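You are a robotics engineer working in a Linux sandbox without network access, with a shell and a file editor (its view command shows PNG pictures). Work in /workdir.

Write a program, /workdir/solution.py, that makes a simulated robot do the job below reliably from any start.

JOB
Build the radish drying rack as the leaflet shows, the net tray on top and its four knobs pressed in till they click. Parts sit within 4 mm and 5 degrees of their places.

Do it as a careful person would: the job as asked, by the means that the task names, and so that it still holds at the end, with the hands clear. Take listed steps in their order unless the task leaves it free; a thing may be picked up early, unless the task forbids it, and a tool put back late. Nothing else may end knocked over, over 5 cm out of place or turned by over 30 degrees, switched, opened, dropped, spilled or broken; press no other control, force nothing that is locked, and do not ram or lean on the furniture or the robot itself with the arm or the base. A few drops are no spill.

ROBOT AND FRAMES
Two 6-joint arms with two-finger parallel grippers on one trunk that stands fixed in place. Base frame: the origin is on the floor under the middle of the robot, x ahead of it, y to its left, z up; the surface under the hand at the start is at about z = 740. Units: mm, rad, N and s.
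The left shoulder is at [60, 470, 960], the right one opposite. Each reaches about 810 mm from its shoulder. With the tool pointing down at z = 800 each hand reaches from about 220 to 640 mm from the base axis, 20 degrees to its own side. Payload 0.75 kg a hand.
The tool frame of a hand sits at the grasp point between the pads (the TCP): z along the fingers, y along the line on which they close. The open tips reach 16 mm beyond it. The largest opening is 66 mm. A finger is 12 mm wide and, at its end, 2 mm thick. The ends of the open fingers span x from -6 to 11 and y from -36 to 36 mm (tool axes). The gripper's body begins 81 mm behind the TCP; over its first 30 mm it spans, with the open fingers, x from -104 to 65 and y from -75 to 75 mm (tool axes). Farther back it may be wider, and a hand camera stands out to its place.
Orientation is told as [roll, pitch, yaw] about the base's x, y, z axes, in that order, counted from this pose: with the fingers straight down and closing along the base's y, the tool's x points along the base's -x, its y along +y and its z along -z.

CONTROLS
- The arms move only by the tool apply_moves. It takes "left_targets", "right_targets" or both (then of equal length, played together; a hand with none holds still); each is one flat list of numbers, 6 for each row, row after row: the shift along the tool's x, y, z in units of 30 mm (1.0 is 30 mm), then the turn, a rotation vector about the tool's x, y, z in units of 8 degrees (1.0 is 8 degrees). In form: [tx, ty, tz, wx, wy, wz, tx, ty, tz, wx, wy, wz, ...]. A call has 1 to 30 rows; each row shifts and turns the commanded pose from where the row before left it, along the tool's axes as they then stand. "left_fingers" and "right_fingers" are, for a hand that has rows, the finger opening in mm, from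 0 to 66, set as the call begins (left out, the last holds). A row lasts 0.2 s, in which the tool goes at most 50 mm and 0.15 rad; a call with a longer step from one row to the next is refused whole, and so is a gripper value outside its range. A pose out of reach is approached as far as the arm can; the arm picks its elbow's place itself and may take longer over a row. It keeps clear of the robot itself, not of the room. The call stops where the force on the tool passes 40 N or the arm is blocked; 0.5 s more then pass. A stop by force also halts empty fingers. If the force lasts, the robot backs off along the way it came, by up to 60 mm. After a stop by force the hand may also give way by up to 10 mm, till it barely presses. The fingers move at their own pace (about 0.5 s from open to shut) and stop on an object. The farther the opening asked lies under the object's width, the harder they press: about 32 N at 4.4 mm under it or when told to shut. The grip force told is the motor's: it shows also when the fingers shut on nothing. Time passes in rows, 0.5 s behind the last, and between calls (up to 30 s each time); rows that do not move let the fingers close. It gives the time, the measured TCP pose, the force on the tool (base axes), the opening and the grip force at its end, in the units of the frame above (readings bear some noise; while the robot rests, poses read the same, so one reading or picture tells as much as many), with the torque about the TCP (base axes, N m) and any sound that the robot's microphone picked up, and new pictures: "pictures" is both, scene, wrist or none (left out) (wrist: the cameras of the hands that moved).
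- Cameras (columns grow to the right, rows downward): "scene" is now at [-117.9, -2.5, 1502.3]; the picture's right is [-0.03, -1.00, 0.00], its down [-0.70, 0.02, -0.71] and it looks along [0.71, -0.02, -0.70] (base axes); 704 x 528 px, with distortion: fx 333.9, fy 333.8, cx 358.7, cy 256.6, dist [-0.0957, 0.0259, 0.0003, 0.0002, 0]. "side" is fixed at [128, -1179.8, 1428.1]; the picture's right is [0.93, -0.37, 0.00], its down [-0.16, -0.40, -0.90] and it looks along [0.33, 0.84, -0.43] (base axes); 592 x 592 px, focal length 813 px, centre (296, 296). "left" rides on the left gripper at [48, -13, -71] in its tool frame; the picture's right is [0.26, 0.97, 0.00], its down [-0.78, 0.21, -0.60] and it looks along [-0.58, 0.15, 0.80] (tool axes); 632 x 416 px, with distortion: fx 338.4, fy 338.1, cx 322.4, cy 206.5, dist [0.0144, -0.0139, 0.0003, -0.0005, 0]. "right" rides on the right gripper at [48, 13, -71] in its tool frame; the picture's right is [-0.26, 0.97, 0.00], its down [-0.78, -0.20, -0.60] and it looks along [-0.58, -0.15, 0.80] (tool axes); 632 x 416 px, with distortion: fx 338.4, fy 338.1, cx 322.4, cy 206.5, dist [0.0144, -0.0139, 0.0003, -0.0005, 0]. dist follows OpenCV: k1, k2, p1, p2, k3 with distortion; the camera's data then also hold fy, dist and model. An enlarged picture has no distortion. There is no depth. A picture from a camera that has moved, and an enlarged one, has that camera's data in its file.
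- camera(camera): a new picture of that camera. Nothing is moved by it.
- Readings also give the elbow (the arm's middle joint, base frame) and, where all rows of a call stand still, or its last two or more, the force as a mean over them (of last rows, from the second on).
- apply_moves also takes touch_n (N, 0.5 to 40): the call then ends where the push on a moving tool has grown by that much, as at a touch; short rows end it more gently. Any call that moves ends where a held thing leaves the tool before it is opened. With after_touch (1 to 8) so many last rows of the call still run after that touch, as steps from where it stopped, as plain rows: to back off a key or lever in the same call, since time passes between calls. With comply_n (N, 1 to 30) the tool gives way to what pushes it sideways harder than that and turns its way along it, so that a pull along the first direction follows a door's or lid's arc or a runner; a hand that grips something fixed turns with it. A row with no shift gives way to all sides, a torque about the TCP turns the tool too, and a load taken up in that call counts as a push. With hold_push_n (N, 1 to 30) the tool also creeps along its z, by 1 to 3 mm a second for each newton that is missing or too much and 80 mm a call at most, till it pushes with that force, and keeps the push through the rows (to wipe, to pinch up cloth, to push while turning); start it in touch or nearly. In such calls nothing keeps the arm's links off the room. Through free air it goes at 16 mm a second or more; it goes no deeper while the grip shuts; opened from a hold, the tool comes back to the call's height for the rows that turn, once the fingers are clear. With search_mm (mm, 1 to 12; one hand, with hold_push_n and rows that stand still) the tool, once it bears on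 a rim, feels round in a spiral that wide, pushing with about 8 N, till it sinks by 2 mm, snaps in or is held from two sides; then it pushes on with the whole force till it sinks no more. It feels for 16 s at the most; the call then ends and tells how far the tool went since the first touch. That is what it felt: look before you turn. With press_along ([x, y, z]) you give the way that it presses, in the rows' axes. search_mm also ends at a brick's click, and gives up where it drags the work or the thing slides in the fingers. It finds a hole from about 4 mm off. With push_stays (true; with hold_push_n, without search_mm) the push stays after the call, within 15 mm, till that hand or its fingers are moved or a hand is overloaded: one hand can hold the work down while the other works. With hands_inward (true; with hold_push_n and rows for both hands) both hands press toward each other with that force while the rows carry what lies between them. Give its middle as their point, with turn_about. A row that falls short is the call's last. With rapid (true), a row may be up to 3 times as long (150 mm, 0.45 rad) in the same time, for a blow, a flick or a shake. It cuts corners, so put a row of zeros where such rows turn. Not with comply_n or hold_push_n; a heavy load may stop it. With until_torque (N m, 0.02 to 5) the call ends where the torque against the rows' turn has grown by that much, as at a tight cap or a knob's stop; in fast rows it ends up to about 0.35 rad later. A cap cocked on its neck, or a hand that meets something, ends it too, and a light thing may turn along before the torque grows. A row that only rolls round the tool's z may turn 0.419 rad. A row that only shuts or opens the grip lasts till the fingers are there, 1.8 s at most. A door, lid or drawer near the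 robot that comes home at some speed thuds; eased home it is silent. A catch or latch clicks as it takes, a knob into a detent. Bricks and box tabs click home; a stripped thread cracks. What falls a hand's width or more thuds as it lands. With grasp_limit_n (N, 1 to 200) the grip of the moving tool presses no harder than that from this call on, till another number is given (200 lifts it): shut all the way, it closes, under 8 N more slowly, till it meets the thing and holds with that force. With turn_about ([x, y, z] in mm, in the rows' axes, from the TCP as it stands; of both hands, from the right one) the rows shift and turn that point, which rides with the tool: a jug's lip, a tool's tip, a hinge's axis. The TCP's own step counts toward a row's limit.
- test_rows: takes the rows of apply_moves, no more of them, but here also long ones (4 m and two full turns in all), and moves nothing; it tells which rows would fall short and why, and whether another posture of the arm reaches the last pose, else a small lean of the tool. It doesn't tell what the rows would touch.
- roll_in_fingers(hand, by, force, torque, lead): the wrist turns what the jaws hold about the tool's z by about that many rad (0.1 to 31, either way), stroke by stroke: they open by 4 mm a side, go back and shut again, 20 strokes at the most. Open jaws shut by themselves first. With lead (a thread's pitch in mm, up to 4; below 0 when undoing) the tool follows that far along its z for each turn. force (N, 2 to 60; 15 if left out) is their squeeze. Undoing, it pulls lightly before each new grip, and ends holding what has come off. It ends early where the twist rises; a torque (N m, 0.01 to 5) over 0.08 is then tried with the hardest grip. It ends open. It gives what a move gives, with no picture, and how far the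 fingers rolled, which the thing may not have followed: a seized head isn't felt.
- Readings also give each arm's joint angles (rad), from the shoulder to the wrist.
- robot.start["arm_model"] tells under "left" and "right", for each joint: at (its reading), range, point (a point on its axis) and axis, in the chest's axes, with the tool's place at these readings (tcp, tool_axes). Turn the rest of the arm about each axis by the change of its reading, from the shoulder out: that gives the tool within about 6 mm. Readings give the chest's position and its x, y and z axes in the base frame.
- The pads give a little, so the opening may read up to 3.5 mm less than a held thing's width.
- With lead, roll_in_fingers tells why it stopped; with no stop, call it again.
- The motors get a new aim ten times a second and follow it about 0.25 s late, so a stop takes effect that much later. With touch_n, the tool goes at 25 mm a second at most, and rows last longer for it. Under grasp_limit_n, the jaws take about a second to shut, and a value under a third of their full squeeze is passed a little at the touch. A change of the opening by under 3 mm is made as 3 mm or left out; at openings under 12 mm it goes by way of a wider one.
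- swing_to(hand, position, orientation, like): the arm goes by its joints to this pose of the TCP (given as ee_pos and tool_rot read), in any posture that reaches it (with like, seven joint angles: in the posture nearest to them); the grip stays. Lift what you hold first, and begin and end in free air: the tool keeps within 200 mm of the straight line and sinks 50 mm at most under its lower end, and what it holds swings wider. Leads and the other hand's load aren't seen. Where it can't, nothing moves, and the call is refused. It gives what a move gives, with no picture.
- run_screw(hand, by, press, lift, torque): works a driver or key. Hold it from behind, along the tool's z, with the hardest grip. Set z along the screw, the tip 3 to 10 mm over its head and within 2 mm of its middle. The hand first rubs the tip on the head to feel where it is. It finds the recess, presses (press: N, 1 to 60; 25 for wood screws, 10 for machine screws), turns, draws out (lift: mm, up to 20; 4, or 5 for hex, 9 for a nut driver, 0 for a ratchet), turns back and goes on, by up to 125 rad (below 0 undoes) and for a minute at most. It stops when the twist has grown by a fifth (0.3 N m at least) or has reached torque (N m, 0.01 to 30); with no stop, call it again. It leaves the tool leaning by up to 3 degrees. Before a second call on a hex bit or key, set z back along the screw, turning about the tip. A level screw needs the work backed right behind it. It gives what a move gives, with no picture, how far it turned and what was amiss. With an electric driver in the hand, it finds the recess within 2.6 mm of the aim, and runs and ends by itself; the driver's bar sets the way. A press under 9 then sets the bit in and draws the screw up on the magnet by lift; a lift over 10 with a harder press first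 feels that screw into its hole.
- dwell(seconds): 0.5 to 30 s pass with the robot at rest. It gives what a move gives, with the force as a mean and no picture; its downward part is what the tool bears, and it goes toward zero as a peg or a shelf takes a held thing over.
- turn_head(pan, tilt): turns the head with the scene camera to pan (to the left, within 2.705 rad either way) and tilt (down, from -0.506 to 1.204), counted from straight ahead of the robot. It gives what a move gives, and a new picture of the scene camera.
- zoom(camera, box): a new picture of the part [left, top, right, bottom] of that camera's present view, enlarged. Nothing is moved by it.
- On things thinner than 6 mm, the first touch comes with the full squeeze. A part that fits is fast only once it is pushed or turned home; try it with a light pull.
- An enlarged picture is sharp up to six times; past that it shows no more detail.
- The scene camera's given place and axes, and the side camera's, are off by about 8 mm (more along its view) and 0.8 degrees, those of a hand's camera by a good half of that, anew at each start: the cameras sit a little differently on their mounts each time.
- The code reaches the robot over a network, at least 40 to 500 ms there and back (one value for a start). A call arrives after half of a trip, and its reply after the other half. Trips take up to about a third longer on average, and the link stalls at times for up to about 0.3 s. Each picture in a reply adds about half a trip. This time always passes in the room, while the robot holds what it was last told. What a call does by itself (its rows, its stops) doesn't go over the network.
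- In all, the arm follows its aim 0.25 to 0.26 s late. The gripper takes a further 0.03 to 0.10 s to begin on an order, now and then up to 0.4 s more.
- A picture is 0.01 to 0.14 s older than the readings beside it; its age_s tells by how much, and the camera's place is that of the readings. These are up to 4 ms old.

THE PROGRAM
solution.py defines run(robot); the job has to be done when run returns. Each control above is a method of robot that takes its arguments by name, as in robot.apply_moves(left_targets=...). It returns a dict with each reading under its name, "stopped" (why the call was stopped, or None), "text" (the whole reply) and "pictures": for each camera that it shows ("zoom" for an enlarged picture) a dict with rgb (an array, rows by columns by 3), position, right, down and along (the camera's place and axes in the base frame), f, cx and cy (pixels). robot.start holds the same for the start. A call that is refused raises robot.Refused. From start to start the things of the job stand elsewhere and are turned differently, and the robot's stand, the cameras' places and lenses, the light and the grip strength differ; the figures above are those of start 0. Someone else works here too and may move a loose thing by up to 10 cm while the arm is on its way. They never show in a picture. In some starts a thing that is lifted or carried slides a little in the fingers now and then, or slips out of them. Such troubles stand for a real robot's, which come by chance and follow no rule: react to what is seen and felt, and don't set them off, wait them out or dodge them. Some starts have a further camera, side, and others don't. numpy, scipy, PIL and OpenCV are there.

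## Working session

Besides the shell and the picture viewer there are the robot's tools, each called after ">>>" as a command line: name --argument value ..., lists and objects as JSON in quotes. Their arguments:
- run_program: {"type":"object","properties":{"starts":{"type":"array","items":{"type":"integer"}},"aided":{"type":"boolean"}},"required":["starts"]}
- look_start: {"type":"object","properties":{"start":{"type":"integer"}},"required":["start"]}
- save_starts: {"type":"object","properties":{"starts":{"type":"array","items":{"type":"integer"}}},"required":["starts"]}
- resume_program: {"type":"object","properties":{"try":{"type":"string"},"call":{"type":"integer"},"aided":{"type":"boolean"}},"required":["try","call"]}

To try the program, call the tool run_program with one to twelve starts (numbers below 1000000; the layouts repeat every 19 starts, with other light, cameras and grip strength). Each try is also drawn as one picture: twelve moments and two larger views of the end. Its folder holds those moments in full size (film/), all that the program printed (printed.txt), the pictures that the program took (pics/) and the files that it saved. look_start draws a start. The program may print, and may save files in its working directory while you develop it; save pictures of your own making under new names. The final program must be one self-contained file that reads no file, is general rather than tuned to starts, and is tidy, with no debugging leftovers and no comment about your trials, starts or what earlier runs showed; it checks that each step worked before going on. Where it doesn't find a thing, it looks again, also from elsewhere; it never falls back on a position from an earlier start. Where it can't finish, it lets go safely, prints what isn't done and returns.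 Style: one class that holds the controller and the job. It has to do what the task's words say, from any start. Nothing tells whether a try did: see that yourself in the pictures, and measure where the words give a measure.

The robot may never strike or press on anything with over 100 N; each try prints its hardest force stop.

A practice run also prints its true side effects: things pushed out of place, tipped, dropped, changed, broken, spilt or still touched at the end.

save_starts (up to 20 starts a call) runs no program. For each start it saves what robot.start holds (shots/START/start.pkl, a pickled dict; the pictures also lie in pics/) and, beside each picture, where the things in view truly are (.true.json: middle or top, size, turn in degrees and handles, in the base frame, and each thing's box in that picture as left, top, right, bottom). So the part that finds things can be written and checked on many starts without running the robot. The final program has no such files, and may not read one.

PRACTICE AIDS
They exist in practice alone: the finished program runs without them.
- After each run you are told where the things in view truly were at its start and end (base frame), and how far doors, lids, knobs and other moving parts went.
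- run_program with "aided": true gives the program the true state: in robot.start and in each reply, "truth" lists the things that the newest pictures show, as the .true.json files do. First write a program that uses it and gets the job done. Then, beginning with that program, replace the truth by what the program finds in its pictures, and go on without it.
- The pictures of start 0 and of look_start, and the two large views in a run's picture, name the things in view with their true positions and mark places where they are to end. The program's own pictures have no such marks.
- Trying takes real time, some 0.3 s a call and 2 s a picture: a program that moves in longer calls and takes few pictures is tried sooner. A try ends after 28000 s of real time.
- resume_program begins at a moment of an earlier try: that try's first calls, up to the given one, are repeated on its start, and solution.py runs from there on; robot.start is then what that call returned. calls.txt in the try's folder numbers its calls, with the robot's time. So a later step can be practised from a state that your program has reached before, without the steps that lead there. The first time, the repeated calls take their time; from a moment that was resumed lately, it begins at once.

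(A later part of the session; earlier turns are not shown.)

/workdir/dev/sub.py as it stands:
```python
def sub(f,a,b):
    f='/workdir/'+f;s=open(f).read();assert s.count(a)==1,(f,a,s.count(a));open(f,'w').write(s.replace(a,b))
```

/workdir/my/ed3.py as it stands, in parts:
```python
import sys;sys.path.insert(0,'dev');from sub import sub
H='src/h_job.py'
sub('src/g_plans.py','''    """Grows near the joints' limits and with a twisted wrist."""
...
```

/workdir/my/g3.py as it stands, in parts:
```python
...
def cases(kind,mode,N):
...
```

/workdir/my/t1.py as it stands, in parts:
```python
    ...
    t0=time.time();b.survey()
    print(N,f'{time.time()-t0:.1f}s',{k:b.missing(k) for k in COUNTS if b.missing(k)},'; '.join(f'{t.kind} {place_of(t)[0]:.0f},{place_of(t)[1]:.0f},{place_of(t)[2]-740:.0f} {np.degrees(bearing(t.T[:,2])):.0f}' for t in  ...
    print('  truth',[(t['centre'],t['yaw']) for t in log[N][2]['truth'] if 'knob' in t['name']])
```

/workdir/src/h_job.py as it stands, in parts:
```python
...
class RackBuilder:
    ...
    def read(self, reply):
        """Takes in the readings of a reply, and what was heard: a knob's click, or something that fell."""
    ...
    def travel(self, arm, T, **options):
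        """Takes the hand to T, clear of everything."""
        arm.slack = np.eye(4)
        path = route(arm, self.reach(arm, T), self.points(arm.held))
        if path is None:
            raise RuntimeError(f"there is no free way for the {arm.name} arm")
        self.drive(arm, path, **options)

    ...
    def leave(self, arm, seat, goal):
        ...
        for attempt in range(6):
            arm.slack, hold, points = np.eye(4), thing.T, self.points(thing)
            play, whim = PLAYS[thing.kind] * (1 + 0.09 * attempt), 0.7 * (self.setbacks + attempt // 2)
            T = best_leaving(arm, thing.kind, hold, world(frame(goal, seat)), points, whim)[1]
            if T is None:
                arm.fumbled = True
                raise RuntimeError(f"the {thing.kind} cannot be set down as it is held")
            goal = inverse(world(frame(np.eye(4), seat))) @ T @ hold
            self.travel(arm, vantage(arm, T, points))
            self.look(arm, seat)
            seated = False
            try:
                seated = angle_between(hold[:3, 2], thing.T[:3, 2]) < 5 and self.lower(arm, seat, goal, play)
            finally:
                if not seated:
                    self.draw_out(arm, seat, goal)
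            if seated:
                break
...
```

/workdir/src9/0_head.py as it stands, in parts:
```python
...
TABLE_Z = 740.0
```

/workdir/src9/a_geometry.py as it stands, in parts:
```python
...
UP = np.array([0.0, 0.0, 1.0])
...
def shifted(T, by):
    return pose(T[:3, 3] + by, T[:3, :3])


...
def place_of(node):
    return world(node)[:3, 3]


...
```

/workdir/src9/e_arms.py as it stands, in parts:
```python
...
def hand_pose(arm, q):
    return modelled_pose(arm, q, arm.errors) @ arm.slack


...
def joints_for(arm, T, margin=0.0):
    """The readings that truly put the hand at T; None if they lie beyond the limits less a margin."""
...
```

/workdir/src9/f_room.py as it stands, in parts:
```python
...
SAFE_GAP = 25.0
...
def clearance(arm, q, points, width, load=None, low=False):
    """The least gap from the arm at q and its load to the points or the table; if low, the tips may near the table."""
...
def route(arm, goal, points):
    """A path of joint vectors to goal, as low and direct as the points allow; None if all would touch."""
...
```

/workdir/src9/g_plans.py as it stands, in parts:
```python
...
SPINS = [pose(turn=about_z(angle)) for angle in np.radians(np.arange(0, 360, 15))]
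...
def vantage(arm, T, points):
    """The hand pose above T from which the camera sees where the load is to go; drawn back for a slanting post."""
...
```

```bash
cd /workdir && cat src/f_room.py src/g_plans.py
```

```text
# ---------------------------------------------------------------- room to move

SAFE_GAP = 25.0
PLATFORM = np.array([(x, y, z) for y in range(-700, 701, 14)
                     for x, z in ((190, 790), (190, 820), (190, 850), (160, 850), (130, 850), (100, 850))], float)


def obstacles(things, fence):
    """Points that the arms keep clear of."""
    return np.concatenate([PLATFORM, fence, skins(things)])


def fence_round(cells):
    """Points that wall in these cells of the plan, as far as they lie at the back of the table."""
    rim = PLAN[cells & grown(~cells, CELL) & (PLAN[..., 0] > 600)][::3]
    return np.concatenate([np.c_[rim, np.full(len(rim), TABLE_Z + height)] for height in range(10, 280, 24)])


def clearance(arm, q, points, width, load=None, low=False):
    """The least gap from the arm at q and its load to the points or the table; if low, the tips may near the table."""
    T = hand_pose(arm, q)
    solids = [(solid, T) for solid in HAND_BODY]
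    for side, finger in zip((-1, 1), arm.fingers):
        solids += [(solid, T @ pose((0, side * width / 2, 0))) for solid in finger.shape.solids]
    gaps = [carry(P, edges)[..., 2].min() - TABLE_Z for (_, edges, _), P in solids]
    if low:
        gaps[len(HAND_BODY):] = [13 + 3.3 * gap for gap in gaps[len(HAND_BODY):]]
    if load is not None:
        solids.append((BOXES[load.kind], T @ load.T))
        gaps.append(carry(T @ load.T, SKINS[load.kind])[:, 2].min() - TABLE_Z)
    elbow, wrist = arm.shoulder + elbow_and_wrist(q)
    along = ((points - elbow) @ (wrist - elbow) / FOREARM ** 2).clip(0, 1)
    gaps.append(np.linalg.norm(points - elbow - np.outer(along, wrist - elbow), axis=1).min() - 45)
    points = points[np.linalg.norm(points - T[:3, 3], axis=1) < 280]
    if len(points):
        for (planes, _, _), P in solids:
            normals = planes[:, :3] @ P[:3, :3].T
            gaps.append((normals @ points.T + (planes[:, 3] - normals @ P[:3, 3])[:, None]).max(0).min())
    return min(gaps)


def raised(arm, q, level, pull):
    """The joints for the same hand, lifted to a level and drawn toward the shoulder, further if need be."""
    T = hand_pose(arm, q)
    inward = unit((arm.shoulder - T[:3, 3]) * (1, 1, 0))
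    for more in range(0, 200, 30):
        found = joints_for(arm, shifted(T, max(0, level - T[2, 3]) * UP + (pull + more) * inward))
        if found is not None:
            return found
    return q


def route(arm, goal, points):
    """A path of joint vectors to goal, as low and direct as the points allow; None if all would touch."""
    def gap(q):
        return clearance(arm, q, points, arm.width, arm.held)

    ends = [(hand_pose(arm, q)[:3, 3], gap(q)) for q in (arm.q, goal)]
    low = min(place[2] for place, _ in ends)
    detours = sorted(itertools.product(range(0, 361, 40), (0, 70, 140)), key=lambda d: d[0] + 1.3 * d[1])
    best, best_lack = None, 0.7 * SAFE_GAP
    for lift, pull in detours:
        stops = [arm.q] + [raised(arm, q, low + lift, pull) for q in (arm.q, goal)] + [goal]
        lack = 0.0
        for q in (q for a, b in zip(stops, stops[1:]) for q in joint_line(a, b, 22, eased=False)):
            place = hand_pose(arm, q)[:3, 3]
            wanted = min([SAFE_GAP] + [free + 0.2 * np.linalg.norm(place - end) - 3 for end, free in ends])
            found = gap(q)
            lack = max(lack, SAFE_GAP * (wanted - found) / max(wanted, 4.0))
            if lack >= best_lack:
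                break
        if lack < best_lack:
            best, best_lack = stops, lack
        if lack <= 0:
            break
    if best is None:
        return None
    step = 22 if arm.held and arm.held.kind not in TRAYS else 38  # a round part that falls at speed rolls far
    return [q for a, b in zip(best, best[1:]) if np.abs(a - b).max() > 1e-4 for q in joint_line(a, b, step)] + [goal]


# ---------------------------------------------------------------- grips and plans

BACK_OFF, HOVER = 45.0, 30.0
SPINS = [pose(turn=about_z(angle)) for angle in np.radians(np.arange(0, 360, 15))]
TCP, FINGERTIP = np.zeros(3), np.array([6, 0, 16.2])
FAIR_COST, NO_PLAN = 5.0, SimpleNamespace(cost=np.inf)
DICE = np.random.default_rng(0)


def alike(kind, T):
    """The poses in which a part looks as it does at T."""
    return [T @ spin for spin in (SPINS[::12] if kind in TRAYS else SPINS)]


def pinch(place, heading, tilt, room):
    """The hand that pinches at place and reaches no farther than room below it; tilt in degrees."""
    R = leaning(heading, tilt)
    corner = max(-R[2, 0] * (x - 1.5) for x in (-5, 9))
    return pose(place, R) @ pose((-1.5, 0, -max(2.0, 16.2 + (room - corner) / R[2, 2])))


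def opening_for(load):
    """How wide the fingers open round a load that has its pose in the hand."""
    if load.kind in TRAYS:
        return 28.0
    return min(66.0, 2 * np.abs(carry(load.T, SKINS[load.kind])[:, 1]).max() + (19 if load.kind == "post" else 13))


def grasps(thing, makeshift):
    """Ways to take a thing where it is: for each, its cost and the hand poses that give the same hold.

    Makeshift ways pinch a lying part askew or by one end; they serve only to lay it elsewhere.
    """
    T, kind = world(thing), thing.kind
    if kind in TRAYS:
        walls = [((x, 68 * s, WALL_TOP), 0, (x / 40) ** 2) for s in (-1, 1) for x in (0, -30, 30, -60, 60)]
        walls += [((110 * s, y, WALL_TOP), np.pi / 2, 0.6 + (y / 40) ** 2) for s in (-1, 1) for y in (0, -30, 30)]
        return [(cost + abs(tilt) / 40, [T @ pinch(place, heading + flip, tilt, WALL_TOP - FLOOR_TOP - 3)])
                for place, heading, cost in walls for flip in (0, np.pi) for tilt in (0, 12, -12, 24, -24, 36, -33, 44)]
    if is_lying(thing):
        ways = [(0, 0, 9.5 if kind == "knob" else 42, tilt)
                for tilt in (-38, -33, -25, -12, 0, 12, 25, 33, 39, 45, 50, 54)]
        if kind == "knob" and makeshift:
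            ways += [(FAIR_COST, skew, 9.5 if abs(skew) < 60 else 3.7, tilt)
                     for skew in range(-75, 91, 15) if skew for tilt in (0, 25, 39, 45, 50)]
            ways += [(FAIR_COST, 0, middle, tilt) for middle in (3, 15) for tilt in (39, 43, 47, 51)]
        elif makeshift:
            ways += [(FAIR_COST, 0, middle, tilt) for middle in (3, 16, 29, 55) for tilt in (-35, 0, 25, 39, 45, 52)]
        axis, room = bearing(T[:, 2]), WIDTHS[kind] / 2 - 2.2
        return [(cost, [pinch(carry(T, middle * UP), axis + np.radians(skew) + flip, tilt, room)])
                for cost, skew, middle, tilt in ways for flip in (0, np.pi)]
    height = 9.5 if kind == "knob" else 46
    T = T if T[2, 2] > 0 else T @ pose(KNOB_HEAD * UP, TOOL_DOWN)
    return [(abs(tilt - 20) / 40, [T @ spin @ pinch(height * UP, 0, tilt, height - 2.2) for spin in SPINS])
            for tilt in (0, 10, 18, 26, 34, 42, 50, -20, -35)]


def posture_cost(q):
    """Grows near the joints' limits and with a twisted wrist; the roll needs room, as a part may lie a bit turned."""
    room = np.minimum(q - JOINT_LOW, JOINT_HIGH - q) / (1, 1, 1, 1, 1, 3)
    return (0.06 / (room + 0.04) + 200 * (0.035 - room).clip(0)).sum() + 0.3 * abs(q[3]) + 0.05 * abs(q[5])


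def best_station(arm, poses, points, load, whim=0.0):
    """Of the hand poses for taking or leaving a load, the cheapest that can be come to and left: (cost, pose).

    With some whim it is not always the same one.
    """
    reachable, opening = [], opening_for(load) if load else 0
    for T in poses:
        if T[2, 2] > 0.25 or np.linalg.norm(T[:3, 3] - arm.shoulder) > 800:
            continue
        joints = []
        for P in (T, shifted(T, HOVER * UP), T @ pose(-BACK_OFF * UP)):
            joints.append(joints_for(arm, P, 0.012))
            if joints[-1] is None:
                break
        else:
            strain = max(0.0, (shoulder_load(joints[0], load) - EASY_LOAD) / 700) ** 2
            glare = 4 * max(0.0, (T @ arm.camera.T)[2, 2] + 0.25)  # a camera that looks upward sees little
            reachable.append((max(map(posture_cost, joints)) + strain + glare + whim * DICE.random(), T, joints))
    best = (np.inf, None)
    for cost, T, (at, above, behind) in sorted(reachable, key=lambda r: r[0]):
        if cost >= best[0]:
            break
        gap = clearance(arm, at, points, opening, low=True)
        if gap > 3:
            gap = min(gap, clearance(arm, behind, points, opening), clearance(arm, above, points, opening) + 3)
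        if gap > 3:
            best = min(best, (cost + max(0.0, 12 / gap - 0.6), T), key=lambda b: b[0])
    return best


def best_leaving(arm, kind, hold, goal, points, whim=0.0):
    """The cheapest hand pose for leaving a part at goal, given its pose in the hand: (cost, pose)."""
    return best_station(arm, [T @ inverse(hold) for T in alike(kind, goal)], points, part(kind, hold), whim)


def vantage(arm, T, points):
    """The hand pose above T from which the camera sees where the load is to go; drawn back for a slanting post."""
    above = shifted(T, HOVER * UP)
    camera = above @ arm.camera.T
    _, down, ahead = carry(inverse(camera), (T @ arm.held.T)[:3, 3])
    behind = shifted(above, 1.3 * min(0, down + 0.55 * ahead) * unit(camera[:3, 2] * (1, 1, 0)))
    q = joints_for(arm, behind) if arm.held.kind == "post" else None
    return above if q is None or clearance(arm, q, points, arm.width, arm.held) < 6 else behind


def takings(arms, thing, points, makeshift=False):
    """The ways to take a thing that are open among these points, each with cost, arm and hold; the cheapest first."""
    holders = [arm for arm in arms if arm.held is thing]
    ways = [SimpleNamespace(cost=0.0, thing=thing, arm=arm, hold=thing.T) for arm in holders]
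    for (cost, poses), arm in itertools.product([] if holders else grasps(thing, makeshift), arms):
        more, T = best_station(arm, poses, points, part(thing.kind, inverse(poses[0]) @ world(thing)))
        if T is not None:
            ways.append(SimpleNamespace(cost=cost + more, thing=thing, arm=arm, hold=inverse(T) @ world(thing)))
    return sorted(ways, key=lambda way: way.cost)


def best_move(ways, goal, points, whim=0.0):
    """Of the ways to take a thing, the cheapest for leaving it at goal; with some whim, not always the same one."""
    best = NO_PLAN
    for way in ways:
        cost = way.cost + whim * DICE.random()
        if cost < best.cost:
            cost += best_leaving(way.arm, way.thing.kind, way.hold, goal, points)[0]
        if cost < best.cost:
            best = SimpleNamespace(**vars(way) | {"cost": cost})
    return best


def gap_around(T, points):
    """How far the points stay, seen from above, from a tray at T."""
    beyond = np.abs(carry(inverse(T), points)[:, :2]) - SHAPES[TRAYS[0]].high[:2]
    return np.linalg.norm(beyond.clip(0), axis=1).min(initial=1000)


def sweep(start, goal, step):
    """The poses of a tray that slides from start to goal by the shorter turn, step mm apart at its corners."""
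    turn = wrap(2 * (bearing(goal[:, 0]) - bearing(start[:, 0]))) / 2
    shift = goal[:3, 3] - start[:3, 3]
    count = int((np.linalg.norm(shift) + 130 * abs(turn)) / step) + 2
    return [pose(start[:3, 3] + share * shift, about_z(share * turn) @ start[:3, :3])
            for share in np.linspace(0, 1, count)]


def in_the_way(poses, points, gap):
    """Whether a tray that goes through these poses comes nearer to the points than gap, and than it starts."""
    gaps = [gap_around(T, points) for T in poses]
    return min(gaps) < min(gap, gaps[0] - 0.5) or gaps[-1] < gap


def best_slide(ways, goal, points):
    """Of the ways to take a tray, the cheapest for sliding it to goal."""
    best = NO_PLAN
    for way in ways:
        cost = way.cost
        for T in sweep(world(way.thing), goal, 50)[:0:-1]:
            if cost < best.cost:
                more = best_station(way.arm, [T @ inverse(way.hold)], points, part(way.thing.kind, way.hold))[0]
                cost = max(cost, way.cost + more)
        if cost < best.cost:
            best = SimpleNamespace(**vars(way) | {"cost": cost})
    return best


def site_cost(arms, T, points):
    """How awkward it is to build the rack at T among these points."""
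    corners, gap = carry(T, CORNERS), gap_around(T, points)
    reach = np.min([np.linalg.norm((corners - arm.shoulder)[:, :2], axis=1) for arm in arms], axis=0).max()
    if gap < 8 or reach > 690:
        return np.inf
    return max(0, reach - 590) / 25 + max(0, 390 - corners[:, 0].min()) / 30 + max(0, 70 / gap - 1.5)


def building_costs(arms, T, ways, points):
    """The costs of bringing each tray, given the ways to take it, and each knob to a rack at T."""
    built = rack(T, len(TRAYS))
    for kind in TRAYS[::-1]:
        level = built.index(of_kind(built, kind)[0])
        if kind in ways:
            bring = best_move if level else best_slide
            yield bring(ways[kind], world(built[level]), np.r_[points, skins(built[:level])]).cost
    hold = inverse(pinch(9.5 * UP, 0, 65, 9))
    for corner in CORNERS:
        goal = world(built[-1]) @ pose(corner)
        yield min(best_leaving(arm, "knob", hold, goal, np.r_[points, skins(built)])[0] for arm in arms)


def same_stand(A, B):
    """Whether trays at these poses stand alike."""
    return np.abs(np.sort(carry(A, CORNERS), 0) - np.sort(carry(B, CORNERS), 0)).max() < 15


def ordered_corners(tray):
    """A tray's corners, the two on the left first and of each two the far one first."""
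    corners = sorted(CORNERS, key=lambda corner: -carry(world(tray), corner)[1])
    return [corner for two in (corners[:2], corners[2:])
            for corner in sorted(two, key=lambda corner: -carry(world(tray), corner)[0])]
```

```bash
cd /workdir && cat my/r1.py && cat my/r6.py | head -60 && cat src/e_arms.py | sed -n 1,184p
```

```text
# offline rehearsal of the planning, with perfect arms and no pictures
import sys;sys.path.insert(0,'/workdir/dev')
import lib
from lib import *
lib.aim_for=lambda arm,q:q
class Fake:
    Refused=KeyboardInterrupt
    def __init__(s,r): s.start=r
class R(RackBuilder):
    def send(s,arm,aims,opening=None,**k):
        arm.aim=arm.q=aims[-1].copy();arm.hand.T=hand_pose(arm,arm.q);s.rows+=len(aims);arm.force=np.zeros(3)
        if opening is not None: arm.width=opening or (WIDTHS[s.cur.kind]-1)
    def slide(s,arm,point,goal,*a):
        s.send(arm,[s.reach(arm,shifted(arm.hand.T,goal-carry(arm.hand.T,point)))])
    def bear(s,*a): pass
    def look(s,*a): s.snapped=True
    def see_neighbours(s,*a): pass
    def hand_view(s,*a): pass
    def check_hold(s,*a): return 1
    def see_lean(s,*a): return 0
    def calibrate(s):
        s.park(*s.arms);s.calibrated=True
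        for arm in s.arms:
            tray=min(of_kind(s.things,*TRAYS),key=lambda t:np.linalg.norm(place_of(t)-arm.shoulder));n=0
            heading = bearing(place_of(tray) - arm.shoulder);near = max(0.0, np.linalg.norm((place_of(tray) - arm.shoulder)[:2]) - 500)
            for ahead,height,turn,tilt,roll in TRAY_LOOKOUTS: n+=s.visit(arm,pose(place_of(tray)+about_z(heading)@(ahead-near,0,height),leaning(heading+turn,tilt,roll)))
            s.out.append(f'cal{n}');s.park(arm)
    def survey(s):
        s.park(*s.arms);s.awkward=[k for k in of_kind(s.things,'knob','post') if k.parent is None];s.surveyed=True
    def move(s,plan,seat,goal):
        if plan.cost==np.inf: return super().move(plan,seat,goal)
        s.cur=plan.thing;tag=plan.thing.kind[0]+('' if seat else '@%.0f,%.0f'%tuple(goal[:2,3]))
        T=best_leaving(plan.arm,plan.thing.kind,plan.hold,world(frame(goal,seat)),s.points(plan.thing))[1];L=part(plan.thing.kind,plan.hold)
        M=[shoulder_load(joints_for(plan.arm,X),L)/1000 for X in (world(plan.thing)@inverse(plan.hold),T)]
        s.out.append(f'{tag}:{plan.arm.name[0].upper()}{plan.cost:.1f}'+(f'({M[0]:.1f}>{M[1]:.1f})' if max(M)>13.3 else ''))
        try: super().move(plan,seat,goal)
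        except RuntimeError as e: s.out.append(f'!!{e}');raise
    def seize(s,arm,t,h):
        s.cur=t
        if t.kind==TRAYS[0]: s.out.append('d%.0f,%.0f,%.0f>%.0f,%.0f,%.0f:'%(*t.T[:2,3],np.degrees(bearing(t.T[:,0]))%180,*s.site[:2,3],np.degrees(bearing(s.site[:,0]))%180)+arm.name[0])
        return super().seize(arm,t,h)
    def press(s,k):
        try: super().press(k)
        except RuntimeError as e: s.out.append(f'!!{e}');raise
for n in map(int,sys.argv[1:]):
    d=glob.glob(f'/workdir/runs/02[23]_start{19+n%19}')[0];b=R(Fake(pickle.load(open(d+'/log.pkl','rb'))[0][2]))
    st=pickle.load(open(d+'/state.pkl','rb'));st.pop('unchecked');st.pop('clicks',0);b.__dict__.update(st);b.out=[];b.rows=0;t0=time.time()
    tt=of_kind(shot(n%19)[1],'knob');off=np.mean([place_of(k) for k in of_kind(b.things,'knob')],0)-np.mean([place_of(k) for k in tt],0)
    for a in b.arms: a.errors[6:8]=off[:2];a.hand.T=hand_pose(a,a.q)
    if n>=19:
        rng=np.random.default_rng(n)
        for _ in range(300):
            t=rng.choice([t for t in b.things if t.parent is None and t.kind!='board']);T=t.T;a=rng.uniform(0,7);t.T=shifted(pose(T[:3,3],about_z(rng.uniform(-.3,.3))@T[:3,:3]),rng.uniform(40,100)*np.array([np.cos(a),np.sin(a),0]))
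            P=skins([t]);c=((P[:,:2]-PLAN[0,0])/4).astype(int).clip(0,np.array(b.table.shape)-1)
            if KDTree(b.points(t)[:,:2]).query(P[:,:2])[0].min()>15 and b.table[c[:,0],c[:,1]].all() and min(np.linalg.norm(place_of(t)-a.shoulder) for a in b.arms)<740: b.out.append(f'moved {t.kind} {place_of(t)[:2].round()}');break
            t.T=T
    b.work();print(n,f'{time.time()-t0:.0f}s',b.rows,*b.out,flush=True)
    pickle.dump((b.things,b.fence,b.arms),open(f'/tmp/end{n}.pkl','wb'))
    im=np.full((800,1600,3),255,np.uint8);im[np.kron(b.table,np.ones((4,4)))[:790,:1600].nonzero()]=230
    for P,c in ((b.fence,(255,0,0)),(skins(b.things),(0,0,0))):
        for p in P: cv2.circle(im,(int(p[1]+800),int(p[0]-170)),1,c,-1)
    cv2.imwrite(f'/workdir/my/plan_{n}.png',cv2.resize(im[::-1,::-1],None,fx=.5,fy=.5,interpolation=cv2.INTER_AREA))
# rehearsal from the state of a logged try
import sys
src=open('/workdir/my/r1.py').read();exec(src[:src.index('for n in map(int')])
import replay
for a in sys.argv[1:]:
    d,N=a.split('@');D=glob.glob(f'/workdir/runs/{d}*')[0];b=R(Fake(pickle.load(open(D+'/log.pkl','rb'))[0][2]))
    b.__dict__.update(replay.state(d,int(N)));b.out=[];b.rows=0;b.surveyed=False;b.calibrated=True;t0=time.time()
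    b.work();print(a,f'{time.time()-t0:.0f}s',b.rows,*b.out,flush=True)
# ---------------------------------------------------------------- arms and hands

UPPER_ARM, UPPER_BEND, FOREARM, HAND_LENGTH = 305.86, 0.196, 300.0, 199.8
JOINT_LOW = np.array([-1.9, -1.5, 0.6, -2.6, 0.22, -2.98])
JOINT_HIGH = np.array([1.9, 1.22, 2.95, 2.6, 2.12, 2.98])
FRICTION = np.array([1.5, 4.5, 6.0, 2.0, 2.0, 2.0]) / 1000  # how far an aim runs ahead of its joint, unloaded
STIFFNESS = np.array([230, 230, 230, 45, 45, 45]) * 1e3  # N mm per rad
LINK_WEIGHTS = np.array([10.9, 11.0, 5.15])  # N, as if at the elbow, the wrist and the TCP
EASY_LOAD = 13.2e3  # N mm; with an eighth more the shoulder can no longer lift
SHIFT_GRID = np.array(list(itertools.product(range(-4, 5), repeat=3)), float)
ERROR_SPREAD = np.r_[np.full(6, 0.05), spread(12, 1.2), spread(1, 0.3)]
MOUNTS = {"left": (48, -12.7, -70, -0.544, -0.4181, 1.2642),
          "right": (48, 12.7, -70, -0.4479, -0.5822, 1.7592)}
HAND_BODY = [block((-28, 28), (-75, 75), (-115, -78), DARK), block((-112, 0), (-32, 32), (-160, -86), DARK),
             hull([(x, y, z) for x, z in ((25, -70), (57, -66), (66, -78), (25, -115)) for y in (-26, 26)], DARK),
             block((-38, 38), (-45, 45), (-225, -110), DARK)]


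def finger_shape(side):
    blade = [(x, y, 16.2) for x in (-1.55, 8.36) for y in (0, 2)]
    blade += [(x, y, -39.7) for x, y in ((21.1, 5.46), (19.67, 26.3), (-21.43, 5.46), (-20.43, 26.3))]
    knuckle = [(x, y, z) for y in (5.5, 30)
               for x, z in ((19.6, -36.7), (28.6, -45.7), (32.6, -53.7), (29.6, -65), (-22.4, -39.7), (-30.4, -65))]
    return shape([], [hull(np.multiply(blade, (1, side, 1)), DARK)], [hull(np.multiply(knuckle, (1, side, 1)), DARK)])


def make_arm(name):
    """An arm: its joints as read (q) and as commanded (aim), its errors, and the nodes of its hand."""
    side = 1 if name == "left" else -1
    hand = frame(np.eye(4))
    return SimpleNamespace(
        name=name, side=side, shoulder=np.array([60.0, 470 * side, 960]), hand=hand, held=None, fumbled=False,
        q=None, aim=None, way=np.zeros(6), sag=np.zeros(6), width=66.0, force=np.zeros(3),
        errors=np.zeros(18), slack=np.eye(4), sightings=[], camera=frame(twist(np.array(MOUNTS[name])), hand),
        body=frame(np.eye(4), hand, shape(hidden=HAND_BODY), kind="hand"),
        fingers=[frame(np.eye(4), hand, finger_shape(s), kind="finger") for s in (-1, 1)])


def elbow_and_wrist(q):
    """Their places, seen from the shoulder."""
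    upper, fore = q[1] + UPPER_BEND, q[1] + q[2]
    elbow = UPPER_ARM * np.array([np.sin(upper), 0, np.cos(upper)])
    return np.array([elbow, elbow + FOREARM * np.array([np.sin(fore), 0, np.cos(fore)])]) @ about_z(q[0]).T


def forward(q):
    """The tool's pose, seen from the shoulder."""
    R = about_z(q[0]) @ about_y(q[1] + q[2]) @ about_z(q[3]) @ about_y(q[4]) @ about_z(q[5])
    return pose(elbow_and_wrist(q)[1] + HAND_LENGTH * R[:, 2], R)


def backward(T):
    """The joints for a tool pose seen from the shoulder, elbow up; None if it lies too far."""
    wrist = T[:3, 3] - HAND_LENGTH * T[:3, 2]
    out, span = np.hypot(*wrist[:2]), np.linalg.norm(wrist)
    cosine = (UPPER_ARM ** 2 + span ** 2 - FOREARM ** 2) / (2 * UPPER_ARM * span)
    if cosine > 1:
        return None
    upper = np.arctan2(out, wrist[2]) - np.arccos(cosine)
    fore = np.arctan2(out - UPPER_ARM * np.sin(upper), wrist[2] - UPPER_ARM * np.cos(upper))
    M = (about_z(bearing(wrist)) @ about_y(fore)).T @ T[:3, :3]
    return np.array([bearing(wrist), upper - UPPER_BEND, fore - upper + UPPER_BEND, np.arctan2(M[1, 2], M[0, 2]),
                     np.arccos(np.clip(M[2, 2], -1, 1)), np.arctan2(M[2, 1], -M[2, 0])])


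def shifted_aim(aim, by):
    """The joint aim for a commanded pose that is shifted without a turn."""
    found = backward(shifted(forward(aim), by))
    if found is None:
        raise RuntimeError("an arm cannot reach")
    return aim + wrap(found - aim)


def jacobian(q):
    """How the tool shifts and turns, in base axes, with each joint."""
    T = forward(q)
    moved = [forward(q + step) for step in 1e-5 * np.eye(6)]
    return 1e5 * np.array([np.r_[M[:3, 3] - T[:3, 3], rotation_vector(M[:3, :3] @ T[:3, :3].T)] for M in moved]).T


def modelled_pose(arm, q, errors):
    """Where the hand truly is at these readings, given the errors of the joints, the base and the tool."""
    return shifted(twist(errors[6:12]) @ forward(q + errors[:6]) @ twist(errors[12:]), arm.shoulder)


def hand_pose(arm, q):
    return modelled_pose(arm, q, arm.errors) @ arm.slack


def keep_pose(arm):
    """Takes the hand's pose as it was just seen to be the true one for the readings near by."""
    arm.slack = inverse(modelled_pose(arm, arm.q, arm.errors)) @ arm.hand.T


def joints_for(arm, T, margin=0.0):
    """The readings that truly put the hand at T; None if they lie beyond the limits less a margin."""
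    errors = arm.errors
    q = backward(inverse(twist(errors[6:12])) @ shifted(T, -arm.shoulder) @ inverse(twist(errors[12:]) @ arm.slack))
    if q is None:
        return None
    q = wrap(q - errors[:6])
    return q if np.all((q > JOINT_LOW + margin) & (q < JOINT_HIGH - margin)) else None


def learn_errors(arm):
    """Fits the arm's errors to the poses in which its camera has seen the hand."""
    def misses(x):
        return np.concatenate([untwist(inverse(modelled_pose(arm, q, x * ERROR_SPREAD)) @ T) / doubt
                               for q, T, doubt in arm.sightings] + [x])

    result = least_squares(misses, arm.errors / ERROR_SPREAD, loss="soft_l1", f_scale=2.5, max_nfev=12)
    arm.errors = result.x * ERROR_SPREAD


def shoulder_load(q, load):
    """The torque on the shoulder from the weight of the arm, and of a load that has its pose in the hand."""
    T, outward = forward(q), about_z(q[0])[:, 0]
    torque = LINK_WEIGHTS @ np.vstack([elbow_and_wrist(q), T[:3, 3]]) @ outward
    return torque + (WEIGHTS[load.kind] * carry(T, load.T[:3, 3]) @ outward if load else 0)


def friction(arm, q):
    """The joints' friction at q; the shoulder's grows with its load."""
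    return FRICTION + (0, 0.26 * shoulder_load(q, arm.held) / STIFFNESS[1], 0, 0, 0, 0)


def aim_for(arm, q):
    """The aims that bring the joints to q, on the way that they are going."""
    return q + FRICTION + friction(arm, q) * (arm.way - 1) + arm.sag


def give_way(way, step, band):
    """What joints do when their aims step: how far they move, and how far they then pull against their friction."""
    strain = way * band + step
    return strain - np.clip(strain, -band, band), np.clip(strain / band, -1, 1)


def shift_for(arm, q, way, point, goal, height_weight, caution):
    """The shift of the command that brings a point of the hand nearest to goal, whichever joints stick.

    The more caution, the less the shift differs from the way to goal itself.
    """
    here = carry(hand_pose(arm, q), point)
    motion = 1e5 * np.array([carry(hand_pose(arm, q + step), point) - here for step in 1e-5 * np.eye(6)])
    steps = np.linalg.inv(jacobian(q))[:, :3].T
    best = miss = goal - here
    bands = np.outer((0.75, 1.25), friction(arm, q))
    for size in (4.5, 1.2, 0.3):
        shifts = best + size * SHIFT_GRID
        cost = (caution * (shifts - miss) ** 2).sum(1)
        for band in bands:
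            cost += (((give_way(way, shifts @ steps, band)[0] @ motion - miss) * (1, 1, height_weight)) ** 2).sum(1)
        best = shifts[cost.argmin()]
    return best


def leaning(heading, tilt, roll=0.0):
    """A tool that points down and leans its tips toward heading, the camera behind them; degrees of tilt and roll."""
    return about_z(heading) @ about_y(np.pi - np.radians(tilt)) @ about_z(np.radians(roll))


def rows_between(aims):
    """The rows of apply_moves that take the commanded pose through these joint aims."""
    poses = [forward(aim) for aim in aims]
    steps = [untwist(inverse(A) @ B) for A, B in zip(poses, poses[1:])]
    return np.array(steps) / np.r_[np.full(3, 30), np.full(3, np.radians(8))]


def joint_line(start, end, step, eased=True):
    """Joint vectors from start (left out) to end, with the tool going step mm a row at most."""
    A, B = forward(start), forward(end)
    length = max(np.abs(end - start)[:3].max() * 400, np.linalg.norm(B[:3, 3] - A[:3, 3]))
    count = int(max(length / step, np.abs(end - start).max() / 0.12)) + 1
    while True:
        share = np.arange(count + 1) / count
        share = 0.2 * share + 0.4 * (1 - np.cos(np.pi * share)) if eased else share
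        path = start + np.outer(share, end - start)
        shift, turn = np.linalg.norm(rows_between(path).reshape(-1, 2, 3), axis=2).max(0)
        excess = max(shift * 30 / step, turn / 0.88)
        if excess <= 1:
            return list(path[1:])
        count = int(count * excess) + 1
```

```bash
cd /workdir && cat dev/lib.py | head -30 && cat > my/r7.py <<'EOF'
# rehearsal that tells how knobs are carried
import sys
src=open('/workdir/my/r1.py').read()
head,tail=src[:src.index('for n in map(int')],src[src.index('for n in map(int'):]
exec(head)
R0=R
class R(R0):
    def drive(s,arm,path,**k):
        if arm.held and arm.held.kind=='knob':
            P=np.array([hand_pose(arm,q)@arm.held.T for q in path])
            h=P[:,2,3]-TABLE_Z;tilt=np.degrees(np.arccos(P[:,2,2].clip(-1,1)))
            s.out.append(f'[{len(h)}r max{h.max():.0f} hi{((h>150)).sum()} bad{((h>150)&(tilt>20)).sum()}]')
            tot[:]+= (len(h),(h>150).sum(),((h>150)&(tilt>20)).sum())
        super().drive(arm,path,**k)
tot=np.zeros(3,int)
exec(tail.replace("*b.out,flush","*[o for o in b.out if o[0] in 'k[!'],tot,flush"))
EOF
(python my/r7.py 13 15 1 3 > /tmp/a.txt &  python my/r7.py 5 7 9 11 > /tmp/b.txt; wait); cat /tmp/a.txt /tmp/b.txt
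```

```text
import glob,time,pickle,json,sys
import os
for _p in sorted(glob.glob(os.environ.get('SRC','/workdir/src')+'/*.py')): exec(compile(open(_p).read(),_p,'exec'))
np.set_printoptions(precision=2,suppress=True,linewidth=170)
def draw(view,groups,scale=2):
    im=cv2.resize(view.rgb.clip(0,255).astype(np.uint8),None,fx=scale,fy=scale,interpolation=cv2.INTER_CUBIC)
    for g in groups:
        if g.view is not view: continue
        ok=(g.weight>0)&(np.abs(edge_gaps(g))<1.3) if hasattr(g,'weight') else np.ones(len(g.points),bool)
        for p,o in zip(edge_pixels(g),ok):
            cv2.circle(im,tuple(int(x) for x in np.round(((p+.5)*scale-.5)*16)),14 if scale<3 else 24,(0,255,0) if o else (255,0,255),-1,cv2.LINE_AA,4)
    return im
def mont(ims,n,path,scale=1):
    h=max(i.shape[0] for i in ims);w=max(i.shape[1] for i in ims)
    ims=[np.pad(i,((0,h-i.shape[0]),(0,w-i.shape[1]),(0,0))) for i in ims]
    while len(ims)%n: ims.append(ims[0]*0)
    m=np.vstack([np.hstack(ims[i:i+n]) for i in range(0,len(ims),n)])
    if scale!=1: m=cv2.resize(m,None,fx=scale,fy=scale,interpolation=cv2.INTER_AREA if scale<1 else cv2.INTER_CUBIC)
    cv2.imwrite(path,m[...,::-1])
def truth_things(T):
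    out=[];seen=set()
    for t in T:
        c=np.array(t['centre']);a=np.radians(t['yaw']);n=t['name']
        if (n,tuple(c)) in seen: continue
        seen.add((n,tuple(c)))
        if 'tray' in n: out.append(part(n,pose(c-[0,0,16],about_z(a))))
        elif 'knob' in n:
            R=about_z(a+np.pi)@about_y(np.pi/2);out.append(part('knob',pose(c-4.5*R[:,2],R)))
    P=np.array(sorted({tuple(t['centre']) for t in T if 'post' in t['name']}));dy=[o for o in out if o.kind=='drip tray'][0].T[1,3]
    for side in (P[P[:,1]>dy],P[P[:,1]<dy]):
The rack is built and its four knobs have clicked.
13 64s 2137 k@350,240:L1.2 [34r max42 hi0 bad0] k@370,160:L1.3 [31r max42 hi0 bad0] k:L3.2 [59r max282 hi51 bad30] k:L3.0 [57r max282 hi50 bad30] k:L3.8 [52r max282 hi45 bad33] k:R3.0 [40r max246 hi33 bad24] [273 179 117]
The rack is built and its four knobs have clicked.
15 130s 2284 k@350,200:L1.7 [26r max86 hi0 bad0] k@450,480:L0.8 [38r max84 hi0 bad0] k@330,-160:R1.6 [21r max42 hi0 bad0] k:L2.9 [54r max289 hi46 bad35] k:L2.9 [61r max282 hi53 bad41] k:R3.2 [59r max282 hi51 bad31] k:R3.3 [58r max247 hi30 bad9] [590 359 233]
The rack is built and its four knobs have clicked.
1 52s 2164 k@450,380:L10.4(13.4>10.9) [62r max202 hi48 bad48] k:L2.9 [48r max284 hi40 bad30] k:L3.6 [62r max250 hi35 bad12] k:R3.7 [75r max322 hi67 bad52] k:R3.3 [57r max282 hi49 bad29] [894 598 404]
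The rack is built and its four knobs have clicked.
3 54s 2217 k@390,-240:R3.1 [52r max164 hi37 bad37] k:L3.4 [73r max322 hi65 bad50] k:L2.9 [57r max322 hi49 bad34] k:R3.0 [46r max282 hi38 bad28] k:R3.4 [48r max288 hi41 bad24] [1170  828  577]
The rack is built and its four knobs have clicked.
5 70s 2226 k@430,320:L2.8 [43r max162 hi29 bad29] k@330,160:L1.2 [30r max42 hi0 bad0] k:L2.9 [52r max322 hi44 bad31] k:L3.1 [50r max282 hi43 bad28] k:R3.3 [46r max282 hi38 bad26] k:L5.0 [54r max244 hi45 bad21] [275 199 135]
The rack is built and its four knobs have clicked.
7 61s 2327 k@450,-520:R1.6 [58r max165 hi40 bad40] k@470,-440:R10.4(13.4>11.2) [56r max162 hi13 bad13] k:L3.4 [44r max284 hi36 bad25] k:R3.2 [54r max283 hi46 bad31] k:R2.7 [52r max282 hi44 bad33] k:R2.8 [46r max282 hi38 bad28] [585 416 305]
The rack is built and its four knobs have clicked.
9 96s 2240 k@350,100:L1.8 [23r max42 hi0 bad0] k:L3.6 [75r max282 hi67 bad55] k:L3.0 [78r max282 hi71 bad55] k:R3.2 [54r max322 hi46 bad30] k:L3.1 [66r max285 hi59 bad42] [881 659 487]
The rack is built and its four knobs have clicked.
11 68s 2038 k:L3.0 [59r max282 hi51 bad40] k:L3.8 [50r max250 hi32 bad11] k:R3.5 [64r max249 hi39 bad17] k:R3.2 [54r max248 hi46 bad27] [1108  827  582]
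```

```bash
cd /workdir && cp -r src src10 && python - <<'EOF'
import sys
sys.path.insert(0,'dev')
from sub import sub
sub('src/g_plans.py','''def takings(arms''','''def low_route(arm, T, points):
    """The lowest path to a pose below and beside T that is turned like it; empty if none is lower than T."""
    best, top = [], T[2, 3] - 50
    for drop, aside, spin in itertools.product((150, 125, 100, 75), (70, 110, 150), SPINS[::3]):
        q = joints_for(arm, shifted(T, aside * spin[:3, 0] - drop * UP), 0.03) if T[2, 3] - drop < top else None
        if q is not None and clearance(arm, q, points, arm.width, arm.held) > SAFE_GAP:
            path = route(arm, q, points, top - place_of(arm.hand)[2])
            height = max((hand_pose(arm, q)[2, 3] for q in path or []), default=np.inf)
            if height < top:
                best, top = path, height - 10
    return best


def takings(arms''')
sub('src/f_room.py','def route(arm, goal, points):','def route(arm, goal, points, highest=360):')
sub('src/f_room.py','range(0, 361, 40)','range(0, int(highest) + 1, 40)')
sub('src/h_job.py','''            self.travel(arm, vantage(arm, T, points))
''','''            above = vantage(arm, T, points)
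            approach = low_route(arm, above, points) if thing.kind == "knob" and not attempt else []
            if approach:
                self.drive(arm, approach)
            self.travel(arm, above)
''')
EOF
(python my/r7.py 13 15 1 3 > /tmp/a.txt &  python my/r7.py 5 7 9 11 > /tmp/b.txt; wait); cat /tmp/a.txt /tmp/b.txt | grep -v "^The rack"
```

```text
13 62s 2165 k@350,240:L1.2 [34r max42 hi0 bad0] k@370,160:L1.3 [31r max42 hi0 bad0] k:L3.2 [52r max122 hi0 bad0] [19r max279 hi17 bad0] k:L3.0 [51r max94 hi0 bad0] [18r max254 hi14 bad0] k:L3.8 [52r max282 hi45 bad33] k:R3.0 [28r max144 hi0 bad0] [16r max264 hi16 bad0] [301  92  33]
15 119s 2301 k@350,200:L1.7 [26r max86 hi0 bad0] k@450,480:L0.8 [38r max84 hi0 bad0] k@330,-160:R1.6 [21r max42 hi0 bad0] k:L2.9 [34r max144 hi0 bad0] [15r max265 hi15 bad0] k:L2.9 [42r max144 hi0 bad0] [20r max268 hi20 bad0] k:R3.2 [43r max94 hi0 bad0] [23r max256 hi19 bad0] k:R3.3 [47r max94 hi0 bad0] [25r max257 hi21 bad0] [635 167  33]
1 55s 2166 k@450,380:L10.4(13.4>10.9) [62r max202 hi48 bad48] k:L2.9 [30r max144 hi0 bad0] [15r max264 hi15 bad0] k:L3.6 [38r max94 hi0 bad0] [18r max254 hi14 bad0] k:R3.7 [60r max96 hi0 bad0] [25r max256 hi21 bad0] k:R3.3 [42r max144 hi0 bad0] [16r max264 hi16 bad0] [941 281  81]
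3 54s 2223 k@390,-240:R3.1 [52r max164 hi37 bad37] k:L3.4 [73r max322 hi65 bad50] k:L2.9 [57r max322 hi49 bad34] k:R3.0 [29r max144 hi0 bad0] [23r max264 hi23 bad0] k:R3.4 [28r max144 hi0 bad0] [20r max264 hi20 bad0] [1223  475  202]
5 68s 2255 k@430,320:L2.8 [43r max162 hi29 bad29] k@330,160:L1.2 [30r max42 hi0 bad0] k:L2.9 [42r max144 hi0 bad0] [16r max265 hi16 bad0] k:L3.1 [41r max94 hi0 bad0] [21r max254 hi17 bad0] k:R3.3 [42r max144 hi0 bad0] [15r max264 hi15 bad0] k:L5.0 [54r max244 hi45 bad21] [304 122  50]
7 53s 2335 k@450,-520:R1.6 [58r max165 hi40 bad40] k@470,-440:R10.4(13.4>11.2) [56r max162 hi13 bad13] k:L3.4 [37r max169 hi13 bad0] [13r max249 hi13 bad0] k:R3.2 [54r max283 hi46 bad31] k:R2.7 [36r max144 hi0 bad0] [17r max264 hi17 bad0] k:R2.8 [27r max119 hi0 bad0] [20r max280 hi18 bad0] [622 282 134]
9 94s 2255 k@350,100:L1.8 [23r max42 hi0 bad0] k:L3.6 [58r max144 hi0 bad0] [18r max264 hi18 bad0] k:L3.0 [66r max144 hi0 bad0] [18r max264 hi18 bad0] k:R3.2 [42r max119 hi0 bad0] [26r max280 hi23 bad0] k:L3.1 [44r max169 hi12 bad2] [16r max250 hi16 bad0] [933 369 136]
11 66s 2071 k:L3.0 [55r max144 hi0 bad0] [15r max265 hi15 bad0] k:L3.8 [40r max94 hi0 bad0] [21r max255 hi17 bad0] k:R3.5 [54r max94 hi0 bad0] [18r max254 hi14 bad0] k:R3.2 [39r max94 hi0 bad0] [18r max254 hi14 bad0] [1193  429  136]
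```

```bash
cd /workdir && cat > my/r8.py <<'EOF'
import sys
src=open('/workdir/my/r7.py').read()
exec(src[:src.index("exec(tail")])
import copy
_lr=lib.low_route;cases=[]
def lr(arm,T,points):
    t0=time.time();p=_lr(arm,T,points)
    cases.append((copy.deepcopy(arm),T,points,bool(p)))
    if not p: print('none',arm.name,place_of(arm.hand).round(),arm.q.round(2),'->',T[:3,3].round(),joints_for(arm,T).round(2),f'{time.time()-t0:.1f}s')
    return p
lib.low_route=lr
exec(tail.replace("print(n,f'{time.time()-t0:.0f}s',b.rows,*b.out,flush=True)","pickle.dump(cases,open(f'/tmp/cases{sys.argv[1]}.pkl','wb'))"))
EOF
(python my/r8.py 13 3 0 2 4 6 8 10 12 > /tmp/a.txt &  python my/r8.py 5 7 1 9 11 14 15 16 17 18 > /tmp/b.txt; wait); cat /tmp/a.txt /tmp/b.txt | grep -v "^The rack"
```

```text
Still running in the background as job /tmp/bash_jobs.1000/3db03ff28260 (pid 21322).
```

```bash
cat /tmp/bash_jobs.1000/3db03ff28260/stdout /tmp/bash_jobs.1000/3db03ff28260/stderr
```

```text
none left [323. 278. 788.] [-0.6   0.32  2.17  0.    0.66 -0.21] -> [339. 240. 788.] [-0.67  0.4   2.02 -0.    0.72  2.48] 0.1s
none left [398. 132. 790.] [-0.78  0.58  1.69  0.05  0.67 -0.17] -> [361. 160. 790.] [-0.72  0.65  1.56 -0.15  1.1   2.51] 0.1s
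none left [330.  79. 791.] [-1.08  0.52  1.95  1.05  0.38 -1.56] -> [583. 118. 998.] [-0.43  0.55  1.29 -0.95  0.64 -1.92] 0.1s
none right [518. -56. 790.] [ 0.76  1.04  0.78 -0.09  1.13  0.45] -> [ 381. -240.  790.] [ 0.57  0.54  1.76  0.13  1.02 -2.65] 0.1s
none left [290. -71. 790.] [-1.11  0.97  0.93 -0.2   1.15  1.11] -> [602. 115. 994.] [-0.32  0.71  1.25 -1.59  0.95 -1.24] 2.4s
none left [681. 212. 791.] [-0.4   1.01  0.95  0.02  0.61 -0.03] -> [384. 160. 998.] [-1.14  0.34  1.63  1.    1.43  1.18] 0.6s
none left [386.  29. 790.] [-0.86  0.84  1.19 -0.2   1.    1.01] -> [360. 240. 790.] [-0.72  0.38  2.07  0.26  0.55 -0.93] 0.1s
none left [332. 106. 788.] [-0.93  0.64  1.57  0.    0.94  0.09] -> [310. 131. 788.] [-0.94  0.55  1.73 -0.    0.86 -2.51] 0.1s
none right [ 311. -126.  788.] [ 0.91  0.52  1.79  0.    0.83 -1.53] -> [ 422. -600.  788.] [-0.36  0.46  1.91  0.    0.77 -0.36] 0.1s
none left [386. 172. 789.] [-0.78  0.51  1.82  0.14  0.62  2.62] -> [444. 380. 789.] [-0.23  0.58  1.69 -0.05  1.08 -0.2 ] 0.1s
none left [440. 380. 790.] [-0.28  0.39  2.06  0.12  0.5  -0.38] -> [ 385. -141.  994.] [-1.27  0.83  1.03  1.57  0.73  1.38] 0.1s
none left [416. 182. 788.] [-0.68  0.6   1.63  0.    0.9   0.12] -> [422. 360. 788.] [-0.29  0.41  2.   -0.    0.73 -0.29] 0.1s
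none left [663. 147. 790.] [-0.51  1.    1.01  0.16  0.46 -0.23] -> [404. 459. 791.] [-0.13  0.6   1.74  0.18  1.3  -2.51] 0.1s
none right [ 458. -116.  788.] [ 0.69  0.8   1.24  0.    1.1  -0.  ] -> [ 422. -620.  788.] [-0.43  0.48  1.87  0.    0.79 -0.43] 0.1s
none right [326. 188. 790.] [ 1.18  1.05  0.89 -0.09  0.52  0.14] -> [ 444. -375.  790.] [ 0.52  0.52  2.   -0.95  0.88  2.29] 0.1s
none left [305. 166. 788.] [-0.88  0.43  1.95  0.    0.75 -2.22] -> [422. 620. 788.] [0.41 0.46 1.91 0.   0.77 0.41] 0.1s
none left [296.  63. 788.] [-1.04  0.63  1.58  0.    0.93 -1.11] -> [382. 260. 788.] [-0.56  0.42  1.97  0.    0.74 -0.56] 0.1s
none right [340. -57. 788.] [0.98 0.74 1.37 0.   1.03 2.32] -> [ 342. -180.  788.] [ 0.81  0.49  1.85 -0.    0.8   0.81] 0.1s
none left [354.  -6. 790.] [-0.96  0.88  1.11 -0.19  1.03  0.96] -> [340. 120. 790.] [-0.97  0.56  1.73  0.26  0.75 -1.15] 0.1s
none left [637. 265. 790.] [-0.35  1.05  0.77 -0.    1.11  0.01] -> [398. -62. 994.] [-1.26  0.7   1.27  1.59  0.97  1.23] 0.1s
none left [374. -41. 789.] [-0.88  0.99  0.94 -0.47  1.13 -1.67] -> [426. 322. 789.] [-0.21  0.67  1.62 -0.34  1.27  0.02] 0.1s
none left [340. 121. 788.] [-0.88  0.57  1.7   0.    0.87 -0.11] -> [319. 160. 788.] [-0.86  0.46  1.9  -0.    0.78  2.28] 0.1s
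none left [373.  57. 789.] [-0.96  0.67  1.51  0.18  0.8   2.35] -> [425. -85. 991.] [-1.27  1.07  0.86  1.88  1.37  1.16] 0.0s
none right [356.  50. 789.] [0.99 0.97 0.93 0.21 1.17 1.9 ] -> [ 444. -520.  789.] [-0.15  0.53  1.8  -0.04  1.03 -0.13] 0.1s
none right [686. -94. 790.] [ 0.57  1.12  0.81 -0.35  0.46  0.47] -> [ 467. -438.  790.] [ 0.1   0.98  1.12 -0.11  1.86 -2.91] 0.0s
none right [ 324. -246.  790.] [ 0.57  0.32  2.18  0.34  0.68 -1.88] -> [405. 131. 994.] [ 1.24  0.71  1.25 -1.7   0.71 -1.21] 0.1s
none left [ 426. -147.  790.] [-1.02  1.12  0.81 -0.18  0.43  0.24] -> [447. 382. 790.] [-0.1   0.91  1.25 -0.26  1.73  2.84] 0.0s
none left [399. -17. 790.] [-0.91  1.    0.86 -0.18  1.15  0.97] -> [340. 100. 790.] [-1.    0.58  1.68  0.25  0.78 -1.17] 0.1s
none left [366. -41. 790.] [-1.05  0.98  0.91  0.15  1.1  -0.75] -> [300. 160. 790.] [-0.95  0.41  2.01  0.3   0.62 -1.19] 0.1s
none left [322.  27. 790.] [-0.96  0.68  1.5  -0.14  0.78  0.57] -> [420. 620. 790.] [ 0.43  0.41  2.02 -0.17  0.53  0.58] 0.1s
none left [659. 255. 791.] [-0.37  1.02  0.88  0.21  0.85 -0.48] -> [443. 542. 790.] [ 0.25  0.77  1.39 -0.12  1.47 -2.79] 0.1s
none left [420. 620. 790.] [ 0.43  0.41  2.02 -0.17  0.53  0.58] -> [368.  18. 994.] [-1.29  0.54  1.56  1.53  1.22  1.08] 0.1s
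none left [361. -68. 791.] [-1.13  0.9   1.11  0.27  0.75 -0.61] -> [338. 200. 791.] [-0.97  0.37  2.16  0.83  0.5  -1.69] 0.1s
none left [334.  31. 788.] [-1.03  0.79  1.26  0.    1.09  0.06] -> [442. 480. 788.] [0.01 0.42 1.99 0.   0.74 0.01] 0.1s
none right [ 403. -121.  790.] [ 0.73  0.59  1.67  0.21  0.74 -0.87] -> [ 321. -160.  790.] [ 0.79  0.53  1.78  0.18  0.98 -2.46] 0.1s
none left [303.  96. 790.] [-1.07  0.54  1.76  0.28  0.81 -1.52] -> [321. 180. 790.] [-0.74  0.51  1.82 -0.17  0.97  2.51] 0.1s
none left [521.  15. 791.] [-0.82  1.    0.92  0.25  0.84 -0.57] -> [358. 240. 791.] [-0.8   0.32  2.26  0.92  0.39 -1.63] 0.1s
none left [621. 338. 788.] [-0.21  1.03  0.8   0.    1.31  0.84] -> [342. 740. 788.] [ 0.77  0.46  1.9  -0.    0.78  0.77] 0.1s
none left [318. 180. 791.] [-1.01  0.36  2.18  0.83  0.51 -1.73] -> [455. -14. 996.] [-1.14  0.67  1.16  1.21  1.08  1.5 ] 0.6s
none left [340. 740. 790.] [ 0.86  0.4   2.02 -0.28  0.59  1.08] -> [338.  54. 994.] [-1.36  0.41  1.79  1.52  1.28  0.97] 0.1s
none left [339.  40. 788.] [-1.    0.79  1.26  0.    1.09  2.07] -> [382. 240. 788.] [-0.63  0.47  1.88  0.    0.79 -0.63] 0.1s
none right [ 405. -172.  789.] [0.56 0.51 1.9  0.68 0.65 1.49] -> [ 426. -620.  789.] [-0.34  0.66  1.6  -0.15  1.3  -0.27] 0.1s
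none left [592. 131. 791.] [-0.47  1.01  0.89 -0.42  1.03  1.16] -> [445. 382. 791.] [-0.06  0.36  2.19 -0.84  0.49  1.72] 0.1s
none left [682. 105. 790.] [-0.53  1.08  0.89 -0.1   0.39  0.13] -> [445. 542. 791.] [ 0.27  0.76  1.47 -0.16  1.52  2.61] 0.1s
none left [391. 118. 790.] [-0.91  0.74  1.39  0.18  1.16 -2.32] -> [ 385. -120.  994.] [-1.35  0.86  0.96  1.47  1.06  1.4 ] 0.1s
```

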